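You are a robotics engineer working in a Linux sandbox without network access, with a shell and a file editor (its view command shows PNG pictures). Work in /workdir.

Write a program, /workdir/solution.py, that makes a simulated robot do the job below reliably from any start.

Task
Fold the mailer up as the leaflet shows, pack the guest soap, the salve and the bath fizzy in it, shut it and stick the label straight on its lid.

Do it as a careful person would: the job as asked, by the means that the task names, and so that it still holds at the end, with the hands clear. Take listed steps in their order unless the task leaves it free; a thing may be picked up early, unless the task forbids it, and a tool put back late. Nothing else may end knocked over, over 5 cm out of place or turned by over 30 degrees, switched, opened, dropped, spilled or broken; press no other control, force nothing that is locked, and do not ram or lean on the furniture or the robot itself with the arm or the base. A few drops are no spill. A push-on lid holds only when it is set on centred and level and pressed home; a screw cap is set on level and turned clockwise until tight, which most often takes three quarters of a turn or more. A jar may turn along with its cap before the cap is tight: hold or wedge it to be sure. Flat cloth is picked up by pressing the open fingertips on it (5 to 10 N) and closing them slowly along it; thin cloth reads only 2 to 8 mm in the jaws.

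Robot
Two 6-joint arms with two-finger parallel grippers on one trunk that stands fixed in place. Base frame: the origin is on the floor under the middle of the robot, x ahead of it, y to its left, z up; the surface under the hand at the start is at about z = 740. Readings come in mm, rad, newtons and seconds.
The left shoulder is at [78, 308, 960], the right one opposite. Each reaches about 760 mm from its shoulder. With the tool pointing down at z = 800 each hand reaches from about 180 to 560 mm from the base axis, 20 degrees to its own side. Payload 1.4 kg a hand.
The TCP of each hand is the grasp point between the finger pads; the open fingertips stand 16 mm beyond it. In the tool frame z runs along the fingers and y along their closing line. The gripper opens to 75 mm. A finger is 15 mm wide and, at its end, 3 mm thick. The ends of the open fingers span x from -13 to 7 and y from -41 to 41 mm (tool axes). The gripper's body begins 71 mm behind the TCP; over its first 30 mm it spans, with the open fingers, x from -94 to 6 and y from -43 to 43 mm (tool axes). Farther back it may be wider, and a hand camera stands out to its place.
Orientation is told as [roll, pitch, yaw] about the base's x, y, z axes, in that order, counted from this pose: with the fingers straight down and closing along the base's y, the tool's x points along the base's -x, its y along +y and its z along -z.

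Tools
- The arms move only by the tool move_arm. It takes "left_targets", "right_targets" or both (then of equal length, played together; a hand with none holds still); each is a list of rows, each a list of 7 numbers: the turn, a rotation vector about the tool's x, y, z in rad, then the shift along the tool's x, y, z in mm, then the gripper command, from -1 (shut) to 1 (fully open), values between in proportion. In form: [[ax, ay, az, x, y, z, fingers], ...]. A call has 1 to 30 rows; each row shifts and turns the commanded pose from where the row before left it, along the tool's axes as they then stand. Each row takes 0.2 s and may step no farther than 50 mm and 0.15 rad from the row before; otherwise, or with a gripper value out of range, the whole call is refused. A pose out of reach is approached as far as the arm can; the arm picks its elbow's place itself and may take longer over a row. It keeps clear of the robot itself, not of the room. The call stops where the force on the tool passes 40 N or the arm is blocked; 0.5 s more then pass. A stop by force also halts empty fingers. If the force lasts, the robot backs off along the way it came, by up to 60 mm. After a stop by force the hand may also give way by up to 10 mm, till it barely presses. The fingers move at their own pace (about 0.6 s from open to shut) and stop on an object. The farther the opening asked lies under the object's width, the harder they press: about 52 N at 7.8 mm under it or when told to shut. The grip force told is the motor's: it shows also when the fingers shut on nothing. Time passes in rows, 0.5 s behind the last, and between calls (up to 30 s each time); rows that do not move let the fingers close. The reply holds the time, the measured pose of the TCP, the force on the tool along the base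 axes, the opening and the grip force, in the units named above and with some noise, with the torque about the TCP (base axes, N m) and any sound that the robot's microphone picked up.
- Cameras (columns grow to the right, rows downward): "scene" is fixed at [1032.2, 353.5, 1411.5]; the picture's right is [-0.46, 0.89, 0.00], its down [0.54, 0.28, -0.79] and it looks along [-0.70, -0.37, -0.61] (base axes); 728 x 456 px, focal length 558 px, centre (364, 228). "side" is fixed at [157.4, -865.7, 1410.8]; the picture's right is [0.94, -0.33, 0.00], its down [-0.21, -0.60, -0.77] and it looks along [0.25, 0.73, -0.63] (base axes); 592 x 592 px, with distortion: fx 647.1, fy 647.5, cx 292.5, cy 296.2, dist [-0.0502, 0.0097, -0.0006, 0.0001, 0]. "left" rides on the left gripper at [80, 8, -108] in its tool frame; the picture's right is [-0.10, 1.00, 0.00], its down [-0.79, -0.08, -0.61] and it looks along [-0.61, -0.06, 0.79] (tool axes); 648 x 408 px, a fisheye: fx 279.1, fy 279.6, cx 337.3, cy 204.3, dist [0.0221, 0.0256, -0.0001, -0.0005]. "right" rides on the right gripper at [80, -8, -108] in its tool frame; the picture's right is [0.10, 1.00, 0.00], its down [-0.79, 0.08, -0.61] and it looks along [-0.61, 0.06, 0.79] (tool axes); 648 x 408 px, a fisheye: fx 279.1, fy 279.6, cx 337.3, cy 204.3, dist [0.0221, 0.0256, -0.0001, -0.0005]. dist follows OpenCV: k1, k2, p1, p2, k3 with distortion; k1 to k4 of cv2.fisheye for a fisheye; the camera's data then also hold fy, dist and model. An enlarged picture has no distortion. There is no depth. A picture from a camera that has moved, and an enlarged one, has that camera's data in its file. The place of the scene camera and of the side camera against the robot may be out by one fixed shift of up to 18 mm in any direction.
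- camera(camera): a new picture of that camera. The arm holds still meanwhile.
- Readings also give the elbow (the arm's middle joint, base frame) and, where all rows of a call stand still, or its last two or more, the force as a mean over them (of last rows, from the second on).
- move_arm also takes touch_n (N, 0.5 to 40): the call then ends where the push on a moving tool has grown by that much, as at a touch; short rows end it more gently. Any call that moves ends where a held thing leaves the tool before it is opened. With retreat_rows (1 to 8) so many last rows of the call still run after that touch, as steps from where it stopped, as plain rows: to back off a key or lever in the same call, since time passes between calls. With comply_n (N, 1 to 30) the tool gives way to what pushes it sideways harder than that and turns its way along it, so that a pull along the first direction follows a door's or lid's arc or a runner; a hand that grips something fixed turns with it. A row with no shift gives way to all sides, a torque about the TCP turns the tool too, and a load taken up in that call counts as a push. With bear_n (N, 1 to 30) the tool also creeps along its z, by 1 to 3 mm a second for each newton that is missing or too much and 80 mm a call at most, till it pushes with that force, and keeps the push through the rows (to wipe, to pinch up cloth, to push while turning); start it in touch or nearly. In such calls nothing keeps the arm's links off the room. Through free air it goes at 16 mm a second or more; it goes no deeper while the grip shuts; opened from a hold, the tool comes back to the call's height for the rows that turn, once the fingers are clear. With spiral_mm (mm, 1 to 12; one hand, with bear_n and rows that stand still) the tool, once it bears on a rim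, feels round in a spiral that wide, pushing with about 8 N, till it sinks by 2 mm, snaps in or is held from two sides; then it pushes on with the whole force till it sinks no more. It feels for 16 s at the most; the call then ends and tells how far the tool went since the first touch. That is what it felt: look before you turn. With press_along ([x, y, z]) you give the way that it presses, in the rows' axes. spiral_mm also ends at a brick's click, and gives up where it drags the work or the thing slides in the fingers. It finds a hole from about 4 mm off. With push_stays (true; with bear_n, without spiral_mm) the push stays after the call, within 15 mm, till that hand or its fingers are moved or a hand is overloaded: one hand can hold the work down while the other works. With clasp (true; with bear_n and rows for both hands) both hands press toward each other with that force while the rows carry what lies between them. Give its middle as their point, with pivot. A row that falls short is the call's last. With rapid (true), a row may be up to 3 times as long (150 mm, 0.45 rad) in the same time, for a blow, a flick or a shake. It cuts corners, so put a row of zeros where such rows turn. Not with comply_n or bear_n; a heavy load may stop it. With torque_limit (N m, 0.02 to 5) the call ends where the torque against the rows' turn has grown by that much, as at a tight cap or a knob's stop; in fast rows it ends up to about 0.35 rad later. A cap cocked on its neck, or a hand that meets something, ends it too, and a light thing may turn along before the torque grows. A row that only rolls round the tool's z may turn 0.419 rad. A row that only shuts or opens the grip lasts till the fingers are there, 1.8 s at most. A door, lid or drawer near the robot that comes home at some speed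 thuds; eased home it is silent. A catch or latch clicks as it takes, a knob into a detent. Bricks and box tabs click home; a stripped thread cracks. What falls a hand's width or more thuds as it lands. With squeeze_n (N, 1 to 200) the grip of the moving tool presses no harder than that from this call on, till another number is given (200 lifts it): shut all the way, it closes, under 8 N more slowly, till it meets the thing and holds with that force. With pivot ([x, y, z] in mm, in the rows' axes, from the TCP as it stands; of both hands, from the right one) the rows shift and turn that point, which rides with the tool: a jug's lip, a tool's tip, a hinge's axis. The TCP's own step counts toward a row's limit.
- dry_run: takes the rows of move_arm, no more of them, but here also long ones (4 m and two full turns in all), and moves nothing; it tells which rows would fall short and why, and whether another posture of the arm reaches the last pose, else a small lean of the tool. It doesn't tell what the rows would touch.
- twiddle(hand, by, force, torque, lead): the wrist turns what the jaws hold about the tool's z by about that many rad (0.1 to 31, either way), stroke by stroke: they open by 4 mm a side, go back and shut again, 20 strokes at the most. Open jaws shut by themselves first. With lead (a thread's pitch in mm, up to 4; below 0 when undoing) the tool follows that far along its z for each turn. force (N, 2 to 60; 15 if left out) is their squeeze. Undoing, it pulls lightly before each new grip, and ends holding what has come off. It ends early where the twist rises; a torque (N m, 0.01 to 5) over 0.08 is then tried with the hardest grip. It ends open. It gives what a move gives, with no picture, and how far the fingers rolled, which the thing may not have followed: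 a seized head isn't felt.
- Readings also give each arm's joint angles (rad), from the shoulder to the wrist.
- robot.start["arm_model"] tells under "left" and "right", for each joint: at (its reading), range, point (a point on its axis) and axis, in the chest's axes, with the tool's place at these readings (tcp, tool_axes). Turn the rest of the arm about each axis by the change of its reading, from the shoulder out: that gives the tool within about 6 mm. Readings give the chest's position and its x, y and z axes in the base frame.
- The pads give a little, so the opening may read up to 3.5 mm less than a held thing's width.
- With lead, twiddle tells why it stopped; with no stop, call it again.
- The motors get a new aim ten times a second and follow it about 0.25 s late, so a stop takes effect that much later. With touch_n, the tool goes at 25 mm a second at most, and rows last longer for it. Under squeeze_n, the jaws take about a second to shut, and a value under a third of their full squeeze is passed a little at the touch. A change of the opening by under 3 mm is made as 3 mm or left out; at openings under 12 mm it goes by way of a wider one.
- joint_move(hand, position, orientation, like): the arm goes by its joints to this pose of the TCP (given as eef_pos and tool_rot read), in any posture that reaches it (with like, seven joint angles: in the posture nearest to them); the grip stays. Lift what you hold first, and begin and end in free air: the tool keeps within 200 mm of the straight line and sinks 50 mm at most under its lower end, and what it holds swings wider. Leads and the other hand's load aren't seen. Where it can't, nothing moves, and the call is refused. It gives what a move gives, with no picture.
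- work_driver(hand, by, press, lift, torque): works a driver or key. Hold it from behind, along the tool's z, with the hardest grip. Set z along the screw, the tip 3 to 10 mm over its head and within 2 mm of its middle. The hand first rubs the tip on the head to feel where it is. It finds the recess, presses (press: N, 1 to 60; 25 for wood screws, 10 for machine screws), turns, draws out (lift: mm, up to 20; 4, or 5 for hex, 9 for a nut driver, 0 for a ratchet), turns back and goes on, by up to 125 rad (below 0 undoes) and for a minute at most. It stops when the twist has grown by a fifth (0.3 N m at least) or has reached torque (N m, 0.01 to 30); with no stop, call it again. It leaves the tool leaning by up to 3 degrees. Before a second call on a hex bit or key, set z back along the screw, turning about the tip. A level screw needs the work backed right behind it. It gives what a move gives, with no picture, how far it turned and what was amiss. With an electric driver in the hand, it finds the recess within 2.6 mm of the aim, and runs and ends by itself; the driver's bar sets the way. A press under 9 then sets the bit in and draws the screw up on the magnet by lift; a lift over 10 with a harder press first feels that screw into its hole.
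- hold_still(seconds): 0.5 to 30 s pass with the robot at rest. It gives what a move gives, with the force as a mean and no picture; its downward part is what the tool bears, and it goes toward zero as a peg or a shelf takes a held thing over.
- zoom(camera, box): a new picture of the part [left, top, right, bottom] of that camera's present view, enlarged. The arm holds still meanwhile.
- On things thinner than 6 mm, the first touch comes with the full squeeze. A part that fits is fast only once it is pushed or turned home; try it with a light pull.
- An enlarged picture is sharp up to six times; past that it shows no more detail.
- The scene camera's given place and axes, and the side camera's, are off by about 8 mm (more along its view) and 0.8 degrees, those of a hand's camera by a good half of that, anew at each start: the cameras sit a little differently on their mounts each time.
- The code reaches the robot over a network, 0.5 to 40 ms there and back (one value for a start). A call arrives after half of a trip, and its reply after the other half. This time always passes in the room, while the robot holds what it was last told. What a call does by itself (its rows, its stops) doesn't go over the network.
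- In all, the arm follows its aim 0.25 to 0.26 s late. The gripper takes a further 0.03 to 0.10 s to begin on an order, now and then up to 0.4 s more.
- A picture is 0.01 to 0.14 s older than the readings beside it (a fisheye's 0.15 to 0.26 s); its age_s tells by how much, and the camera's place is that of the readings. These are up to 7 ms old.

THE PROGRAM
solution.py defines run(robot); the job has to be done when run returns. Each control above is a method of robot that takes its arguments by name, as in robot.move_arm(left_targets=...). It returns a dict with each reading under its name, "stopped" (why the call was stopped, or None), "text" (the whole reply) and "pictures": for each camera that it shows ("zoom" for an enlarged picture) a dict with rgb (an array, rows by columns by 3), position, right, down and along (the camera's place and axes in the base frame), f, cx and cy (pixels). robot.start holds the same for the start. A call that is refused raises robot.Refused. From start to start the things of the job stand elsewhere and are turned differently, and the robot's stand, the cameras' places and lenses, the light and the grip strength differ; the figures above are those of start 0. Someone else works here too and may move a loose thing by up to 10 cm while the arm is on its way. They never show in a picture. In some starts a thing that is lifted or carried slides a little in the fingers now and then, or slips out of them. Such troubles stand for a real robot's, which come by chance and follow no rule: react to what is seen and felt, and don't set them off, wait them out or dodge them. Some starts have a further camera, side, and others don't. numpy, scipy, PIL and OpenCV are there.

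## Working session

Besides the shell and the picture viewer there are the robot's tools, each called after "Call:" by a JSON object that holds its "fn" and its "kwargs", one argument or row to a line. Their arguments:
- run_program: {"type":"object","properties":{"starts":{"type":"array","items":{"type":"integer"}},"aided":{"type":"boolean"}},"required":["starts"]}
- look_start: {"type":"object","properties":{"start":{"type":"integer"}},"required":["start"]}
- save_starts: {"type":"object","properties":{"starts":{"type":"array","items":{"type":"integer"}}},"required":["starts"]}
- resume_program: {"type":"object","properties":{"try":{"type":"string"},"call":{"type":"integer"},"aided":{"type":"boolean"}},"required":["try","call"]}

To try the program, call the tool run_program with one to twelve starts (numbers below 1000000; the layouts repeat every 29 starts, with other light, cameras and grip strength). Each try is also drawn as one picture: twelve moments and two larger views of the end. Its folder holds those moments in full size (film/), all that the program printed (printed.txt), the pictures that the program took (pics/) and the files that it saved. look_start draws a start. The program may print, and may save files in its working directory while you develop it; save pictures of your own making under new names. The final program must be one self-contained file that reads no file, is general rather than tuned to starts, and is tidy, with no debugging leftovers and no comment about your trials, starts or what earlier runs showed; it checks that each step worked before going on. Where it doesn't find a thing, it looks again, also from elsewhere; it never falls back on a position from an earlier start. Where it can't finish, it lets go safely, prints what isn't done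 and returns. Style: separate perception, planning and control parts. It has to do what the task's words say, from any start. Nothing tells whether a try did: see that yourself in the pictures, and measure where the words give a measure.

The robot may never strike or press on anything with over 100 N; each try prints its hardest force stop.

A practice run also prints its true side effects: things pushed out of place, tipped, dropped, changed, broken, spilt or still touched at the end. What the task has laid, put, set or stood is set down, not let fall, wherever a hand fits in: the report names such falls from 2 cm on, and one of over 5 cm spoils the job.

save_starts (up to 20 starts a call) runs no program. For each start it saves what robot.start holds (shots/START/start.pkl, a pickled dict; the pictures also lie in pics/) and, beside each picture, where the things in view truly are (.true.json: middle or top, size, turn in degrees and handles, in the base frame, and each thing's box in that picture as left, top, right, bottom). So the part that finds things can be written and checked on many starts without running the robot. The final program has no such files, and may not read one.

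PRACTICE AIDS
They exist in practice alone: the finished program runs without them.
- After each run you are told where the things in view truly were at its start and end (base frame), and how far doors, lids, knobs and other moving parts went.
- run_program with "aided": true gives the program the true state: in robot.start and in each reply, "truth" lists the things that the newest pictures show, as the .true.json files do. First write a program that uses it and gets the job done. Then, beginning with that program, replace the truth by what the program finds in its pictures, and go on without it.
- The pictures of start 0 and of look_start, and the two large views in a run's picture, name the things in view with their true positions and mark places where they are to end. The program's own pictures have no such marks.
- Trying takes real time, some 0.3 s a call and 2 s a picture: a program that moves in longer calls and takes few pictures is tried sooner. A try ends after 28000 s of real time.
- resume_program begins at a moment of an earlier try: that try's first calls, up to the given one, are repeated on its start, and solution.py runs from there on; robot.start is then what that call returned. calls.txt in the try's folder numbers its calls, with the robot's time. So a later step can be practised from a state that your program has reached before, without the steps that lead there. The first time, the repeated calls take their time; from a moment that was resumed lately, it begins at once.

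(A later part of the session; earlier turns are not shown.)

View /workdir/tmp/m.png

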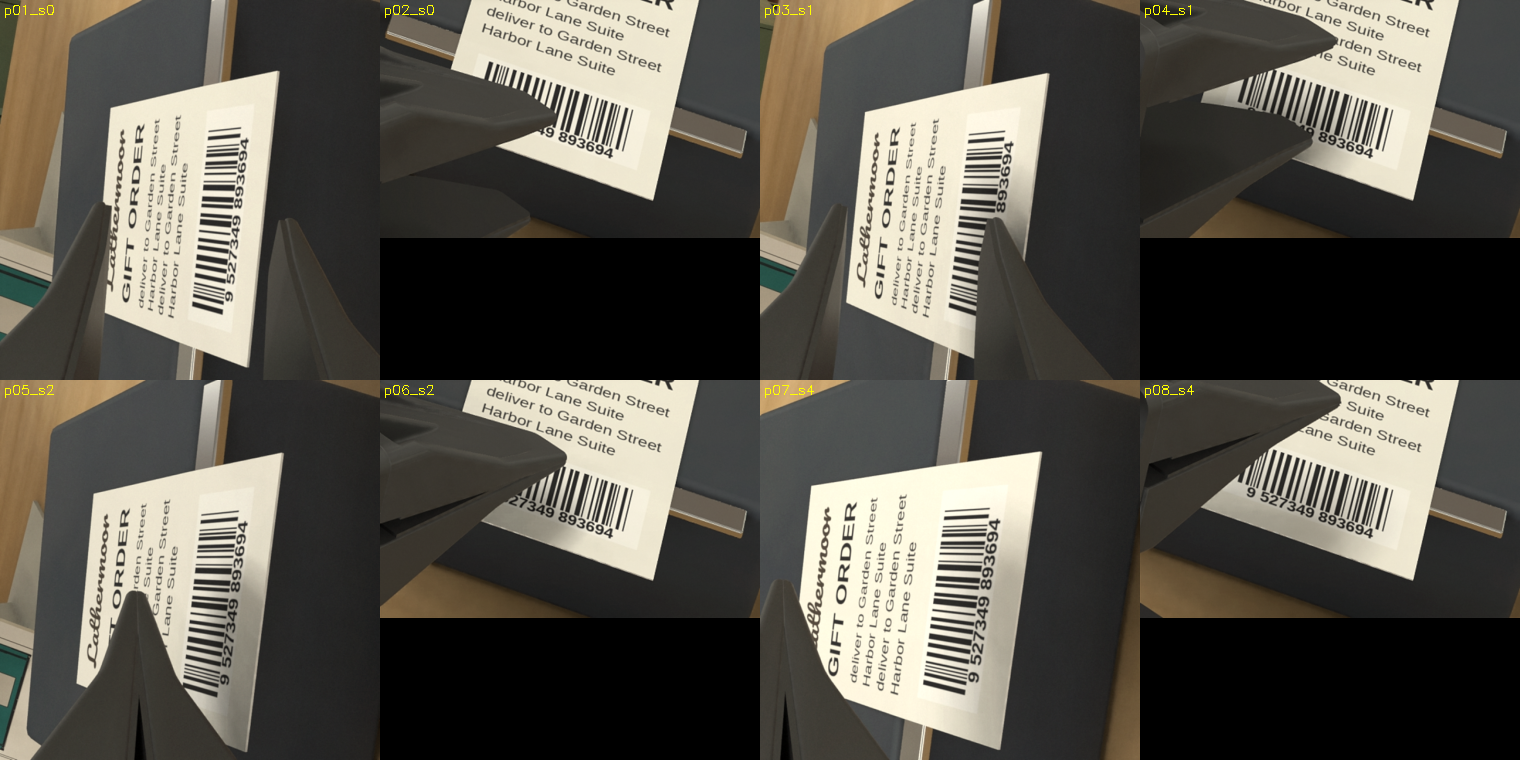

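```bash
cd /workdir && wc -l src/*.py exp/dev.py exp/all.py
```

```text
  104 src/00_head.py
   72 src/10_mailer.py
  148 src/20_arm.py
  222 src/30_view.py
  107 src/32_things.py
   69 src/40_plan.py
  107 src/42_room.py
  347 src/45_folds.py
   45 src/46_goods.py
   52 src/47_pack.py
   68 src/48_places.py
  122 src/50_control.py
  121 src/55_worker.py
  360 src/60_job.py
  128 exp/dev.py
    1 exp/all.py
 2073 total
```

```bash
cd /workdir && cat src/00_head.py src/10_mailer.py src/20_arm.py
```

```text
"""Fold a gift mailer, pack it, shut it and label it.

Lengths are in mm.  A pose is a 4 x 4 matrix.  A hand's pose is that of its fingertips, with the
tool's axes.  The box frame lies on the table under the middle of the mailer's bottom, with X to
the right and Y towards the lid.
"""
import contextlib
import copy
import functools
import itertools
import re

import cv2
import numpy as np
from scipy import ndimage
from scipy.optimize import least_squares, minimize
from scipy.spatial.distance import cdist

TABLE_Z = 740.0
HANDS = ("left", "right")
SIDE = {"left": -1, "right": 1}
OTHER = {"left": "right", "right": "left"}
RIGHTWARD, FORWARD, DOWN = np.diag([1.0, -1.0, -1.0])


class Failure(Exception):
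    """A step that could not be done."""


# ======================================================================================
# Geometry
# ======================================================================================

def unit(v):
    v = np.asarray(v, float)
    return v / (np.linalg.norm(v, axis=-1, keepdims=True) + 1e-12)


def sind(degrees):
    return np.sin(np.radians(degrees))


def cosd(degrees):
    return np.cos(np.radians(degrees))


def rotation(vector):
    return cv2.Rodrigues(np.asarray(vector, float))[0]


def rotation_vector(matrix):
    axis = np.array([matrix[2, 1] - matrix[1, 2], matrix[0, 2] - matrix[2, 0],
                     matrix[1, 0] - matrix[0, 1]]) / 2
    sine = np.linalg.norm(axis)
    return axis * np.arctan2(sine, (np.trace(matrix) - 1) / 2) / max(sine, 1e-12)


def pose(position=(0, 0, 0), axes=None):
    result = np.eye(4)
    result[:3, 3] = position
    if axes is not None:
        result[:3, :3] = axes
    return result


def inverse(frame):
    return pose(-frame[:3, :3].T @ frame[:3, 3], frame[:3, :3].T)


def apply(frame, points):
    return np.asarray(points, float) @ frame[:3, :3].T + frame[:3, 3]


def on_table(x, y, yaw):
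    """The frame that lies on the table at x, y, turned by yaw degrees."""
    return pose((x, y, TABLE_Z), rotation((0, 0, np.radians(yaw))))


def place_of(frame):
    """x, y and yaw of a frame that lies on the table."""
    return np.array([frame[0, 3], frame[1, 3], np.degrees(np.arctan2(frame[1, 0], frame[0, 0]))])


def turn_about(point, axis, degrees):
    axes = rotation(unit(axis) * np.radians(degrees))
    return pose(point - axes @ np.asarray(point, float), axes)


def blend(first, second, share):
    turn = rotation_vector(first[:3, :3].T @ second[:3, :3])
    return pose(first[:3, 3] + share * (second[:3, 3] - first[:3, 3]),
                first[:3, :3] @ rotation(share * turn))


def separation(first, second):
    """Distance (mm) and angle (rad) between two poses."""
    return (np.linalg.norm(first[:3, 3] - second[:3, 3]),
            np.linalg.norm(rotation_vector(first[:3, :3].T @ second[:3, :3])))


def arc(x, y, radius, start, end, count=5):
    return [(x + radius * cosd(a), y + radius * sind(a)) for a in np.linspace(start, end, count)]


# ======================================================================================
# The mailer: its panels as they lie in the flat blank
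# ======================================================================================

CARD, DOUBLE_WALL = 3.0, 9.8
GOODS = {"guest soap": (35, 24, 24), "salve": (24, 24, 22), "bath fizzy": (24, 24, 22)}  # half sides, height
LABEL_HEIGHT, TRAY_FLOOR = 75.0, 5.0


class Panel:
    """A stiff piece of the blank; it rises about a crease through `hinge` on its parent."""

    def __init__(self, parent, hinge, outward, outline):
        self.parent = parent
        self.hinge = np.array([*hinge, CARD / 2])
        self.axis = np.cross([*outward, 0], [0, 0, 1.0])
        self.outline = np.array(outline, float)

    def samples(self, step=16):
        """Points that are spread evenly over the panel."""
        low, high = self.outline.min(0), self.outline.max(0)
        xs, ys = (np.linspace(a, b, 2 + int((b - a) / step)) for a, b in zip(low, high))
        return [(x, y, CARD / 2) for x in xs for y in ys
                if cv2.pointPolygonTest(self.outline.astype(np.float32), (x, y), True) > -4]


def make_panels():
    def both_halves(half):
        return half + [(-x, y) for x, y in half[::-1] if abs(x) > 1e-6]

    panels = {
        "bottom": Panel(None, (0, 0), (0, 1), both_halves([(98, -56.5), (98, 56.5)])),
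        "front": Panel("bottom", (0, -56.5), (0, -1),
                       both_halves(arc(0, -114.3, 11, 90, 0) + [(95, -114.3), (95, -56.5)])),
        "back": Panel("bottom", (0, 56.5), (0, 1), both_halves([(95, 56.5), (95, 114.3)])),
        "lid": Panel("back", (0, 114.3), (0, 1), both_halves([(87, 114.3), (87, 223)])),
        "tuck": Panel("lid", (0, 223), (0, 1), both_halves([(82, 223)] + arc(60, 252, 22, 0, 90))),
    }
    ear = [(95, 59.5), (142, 59.5), (147, 64.5), (147, 96), (122, 110), (95, 112)]
    wings = [
        ("front ear", "front", 95, [(x, -y) for x, y in ear[::-1]]),
        ("back ear", "back", 95, ear),
        ("outer", "bottom", 98, [(98, -56.5), (101, -57.7), (156, -57.7), (156, 57.7),
                                 (101, 57.7), (98, 56.5)]),
        ("top", "{} outer", 156, [(156, -54), (163, -54), (163, 54), (156, 54)]),
        ("inner", "{} top", 163, [(163, -54), (218.5, -50.5), (218.5, 50.5), (163, 54)]),
        ("flap", "lid", 87, [(87, 116), (95, 117.5), (105, 123), (115, 132.5), (125, 145.5),
                             (135, 162), (135, 199), (87, 216)]),
    ]
    for hand, side in SIDE.items():
        for name, parent, crease, outline in wings:
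            panels[f"{hand} {name}"] = Panel(parent.format(hand), (side * crease, 0), (side, 0),
                                             [(side * x, y) for x, y in outline[::side]])
    return panels


PANELS = make_panels()
SLOTS = [np.array([(89, 18), (93.5, 18), (93.5, 41), (89, 41)]) * (sx, sy)
         for sx in (-1, 1) for sy in (-1, 1)]


def panel_frames(angles):
    """Where each panel of the flat blank is carried by these crease angles and the bottom's pitch (degrees)."""
    frames = {"bottom": turn_about((0, 56.5, 0), RIGHTWARD, -angles.get("pitch", 0.0))}
    for name, panel in PANELS.items():
        if panel.parent:
            frames[name] = frames[panel.parent] @ turn_about(panel.hinge, panel.axis,
                                                             angles.get(name, 0.0))
    return frames


# ======================================================================================
# The arms: kinematics, and what lies between their readings and the truth
# ======================================================================================

JOINT_LOW = np.array([-2.583, -1.536, 0.36, -1.536, 0.2, -2.059])    # short of a straight elbow or wrist
JOINT_HIGH = np.array([3.019, 2.059, 3.054, 1.536, 3.107, 2.059])
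JOINT_STIFFNESS = np.array([240.0, 300.0, 280.0, 30.0, 18.0, 15.0])
JOINT_LEVER = np.array([350.0, 300.0, 280.0, 200.0, 170.0, 130.0])   # about how far the hand goes per rad
SHOULDER = np.array([60.0, -300.0, 960.0])
UPPER_ARM, FOREARM, FOREARM_BEND, WRIST_LINK = 264.0, 252.24, 0.2402, 74.3
TIP_FROM_TCP = np.array([0.0, 0.0, 16.0])
TIP_CORNER = np.array([5.6, 0.0, -0.4])    # the outermost point of the shut fingers, as their camera sees them
TIP_FROM_WRIST = np.array([44.0, 0.0, 166.1]) + TIP_FROM_TCP
FULL_GAP, TIP_WIDTH, TIP_THICKNESS = 75.0, 12.0, 2.5
MIRROR = np.diag([1.0, -1.0, 1.0, 1.0])


def as_right(hand, frame):
    """The left arm is the mirror image of the right one."""
    return MIRROR @ frame @ MIRROR if hand == "left" else frame


def joint_angles(hand, tip):
    """The six joint angles for a fingertip pose; the elbow is straight where it is too far."""
    tip = as_right(hand, tip)
    across, _, along = tip[:3, :3].T
    wrist = apply(tip, -TIP_FROM_WRIST) - SHOULDER
    outward = unit([wrist[0], wrist[1], 0])
    normal = np.array([-outward[1], outward[0], 0])
    pitch = np.arctan2(along @ outward, along[2]) % (2 * np.pi)
    swivel = np.cos(pitch) * outward - [0, 0, np.sin(pitch)]
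    reach = wrist @ outward - WRIST_LINK * np.sin(pitch) - 20
    height = wrist[2] - WRIST_LINK * np.cos(pitch)
    elbow = np.arccos(np.clip((reach ** 2 + height ** 2 - UPPER_ARM ** 2 - FOREARM ** 2)
                              / (2 * UPPER_ARM * FOREARM), -1, 1))
    shoulder = np.arctan2(reach, height) - np.arctan2(FOREARM * np.sin(elbow),
                                                      UPPER_ARM + FOREARM * np.cos(elbow))
    return np.array([np.arctan2(outward[1], outward[0]), shoulder, elbow + FOREARM_BEND,
                     pitch - shoulder - elbow - FOREARM_BEND,
                     np.pi / 2 - np.arcsin(np.clip(along @ normal, -1, 1)),
                     np.arctan2(-swivel @ tip[:3, 1], swivel @ across)])


def joint_margin(hand, tip):
    """How far (rad) the nearest joint is from its end; below zero the pose is out of reach."""
    angles = joint_angles(hand, tip)
    return min((angles - JOINT_LOW).min(), (JOINT_HIGH - angles).min())


def arm_chain(angles):
    """Fingertip pose of the right arm, and a point on and the direction of each joint's axis."""
    links = ((0, 0, 0), (20, 0, 0), (0, 0, UPPER_ARM), (-60, 0, 245), (0, 0, WRIST_LINK), (0, 0, 0))
    point, axes, points, directions = SHOULDER, np.eye(3), [], []
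    for link, axis, angle in zip(links, (2, 1, 1, 1, 0, 2), angles - [0, 0, 0, 0, np.pi / 2, 0]):
        point = point + axes @ link
        points.append(point)
        directions.append(axes[:, axis])
        axes = axes @ rotation(np.eye(3)[axis] * angle)
    return pose(point + axes @ TIP_FROM_WRIST, axes), np.array(points), np.array(directions)


def within_reach(hand, tip):
    """This pose, or the nearest one that the joints allow."""
    angles = np.clip(joint_angles(hand, tip), JOINT_LOW + 0.01, JOINT_HIGH - 0.01)
    return as_right(hand, arm_chain(angles)[0])


def gravity_torques(angles):
    """Roughly what the arm's own weight puts on each joint (N m)."""
    tip, points, directions = arm_chain(angles)
    centres = np.array([points[0], points[1:3].mean(0), points[2:4].mean(0),
                        points[4] - 50 * directions[4], points[4], apply(tip, (-44, 0, -116))])
    weights = np.triu(np.tile([0, 13.7, 9.8, 4.5, 3.9, 5.9], (6, 1)))
    moments = (weights @ centres - weights.sum(1)[:, None] * points) / 1000
    return moments[:, 0] * directions[:, 1] - moments[:, 1] * directions[:, 0]


def pushing(hand, tip, force):
    """The pose to aim at so that the soft joints make fingertips held at `tip` exert `force`."""
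    angles = joint_angles(hand, tip)
    rest, points, directions = arm_chain(angles)
    levers = np.cross(directions, rest[:3, 3] - points) / 1000
    torques = levers @ (np.asarray(force) * (1, SIDE[hand], 1))
    return tip @ as_right(hand, inverse(rest) @ arm_chain(angles + torques / JOINT_STIFFNESS)[0])


class ArmModel:
    """Joint offsets, sag and play of one arm, and how its base and its camera really sit."""

    SPREAD = np.r_[0.5, 1, 1, 4, 3, 3,                 # joint offsets, degrees
                   0.01, 0.1, 0.15, 0.5, 0.5, 0.01,    # sag, degrees per N m
                   0.01, 0.01, 0.01, 0.25, 0.25, 0.01, # play, degrees
                   15, 15, 10, 0.4, 0.4, 0.4,          # base, mm and degrees
                   3, 3, 3, 0.5, 0.5, 0.5]             # camera, mm and degrees

    def __init__(self, hand, mount):
        self.hand = hand
        self.mount = mount
        self.errors = np.zeros(len(self.SPREAD))

    def tip_at(self, angles, torques):
        offset, sag, play, base, _ = self.errors.reshape(5, 6)
        tip = arm_chain(angles + np.radians(offset + sag * torques + play * np.tanh(torques / 0.1)))[0]
        tilt = rotation(np.radians(base[3:]))
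        return as_right(self.hand, pose(SHOULDER - tilt @ SHOULDER + base[:3], tilt) @ tip)

    def camera_on(self, tip):
        slip = self.errors[-6:]
        return tip @ self.mount @ pose(slip[:3], rotation(np.radians(slip[3:])))

    def true_pose(self, read):
        angles = joint_angles(self.hand, read)
        nominal = as_right(self.hand, arm_chain(angles)[0])
        return read @ inverse(nominal) @ self.tip_at(angles, gravity_torques(angles))

    def read_pose(self, true):
        read = true
        for _ in range(4):
            read = read @ inverse(self.true_pose(read)) @ true
        return read


def calibrate(models, sightings, tip_rays, blank):
    """Fit the arm models to (hand, read pose, camera pose in the box frame) triples.

    Returns the blank's frame and the root mean square of what is left unexplained (mm).
    """
    postures = [joint_angles(hand, read) for hand, read, _ in sightings]
    torques = [gravity_torques(angles) for angles in postures]

    def misfit(x):
        for hand, share in zip(HANDS, x[3:].reshape(2, -1)):
            models[hand].errors = share * ArmModel.SPREAD
        box, rows = on_table(*x[:3]), []
        for (hand, _, seen), angles, torque in zip(sightings, postures, torques):
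            gap = inverse(box @ seen) @ models[hand].camera_on(models[hand].tip_at(angles, torque))
            rows += [apply(gap, (0, 0, 150)) - (0, 0, 150), 150 * rotation_vector(gap[:3, :3])]
        rows += [300 * (unit(apply(inverse(models[hand].camera_on(np.eye(4))), TIP_CORNER)) - ray)
                 for hand, ray in tip_rays.items()]
        return np.r_[np.ravel(rows) / 0.4, x[3:]]

    best = np.r_[place_of(blank), np.zeros(2 * len(ArmModel.SPREAD))]
    for loss in ("soft_l1", "cauchy"):
        best = least_squares(misfit, best, loss=loss, f_scale=2, max_nfev=25, ftol=1e-4).x
    left_over = misfit(best)[:6 * len(sightings)] * 0.4
    return on_table(*best[:3]), float(np.sqrt(np.mean(left_over ** 2)))
```

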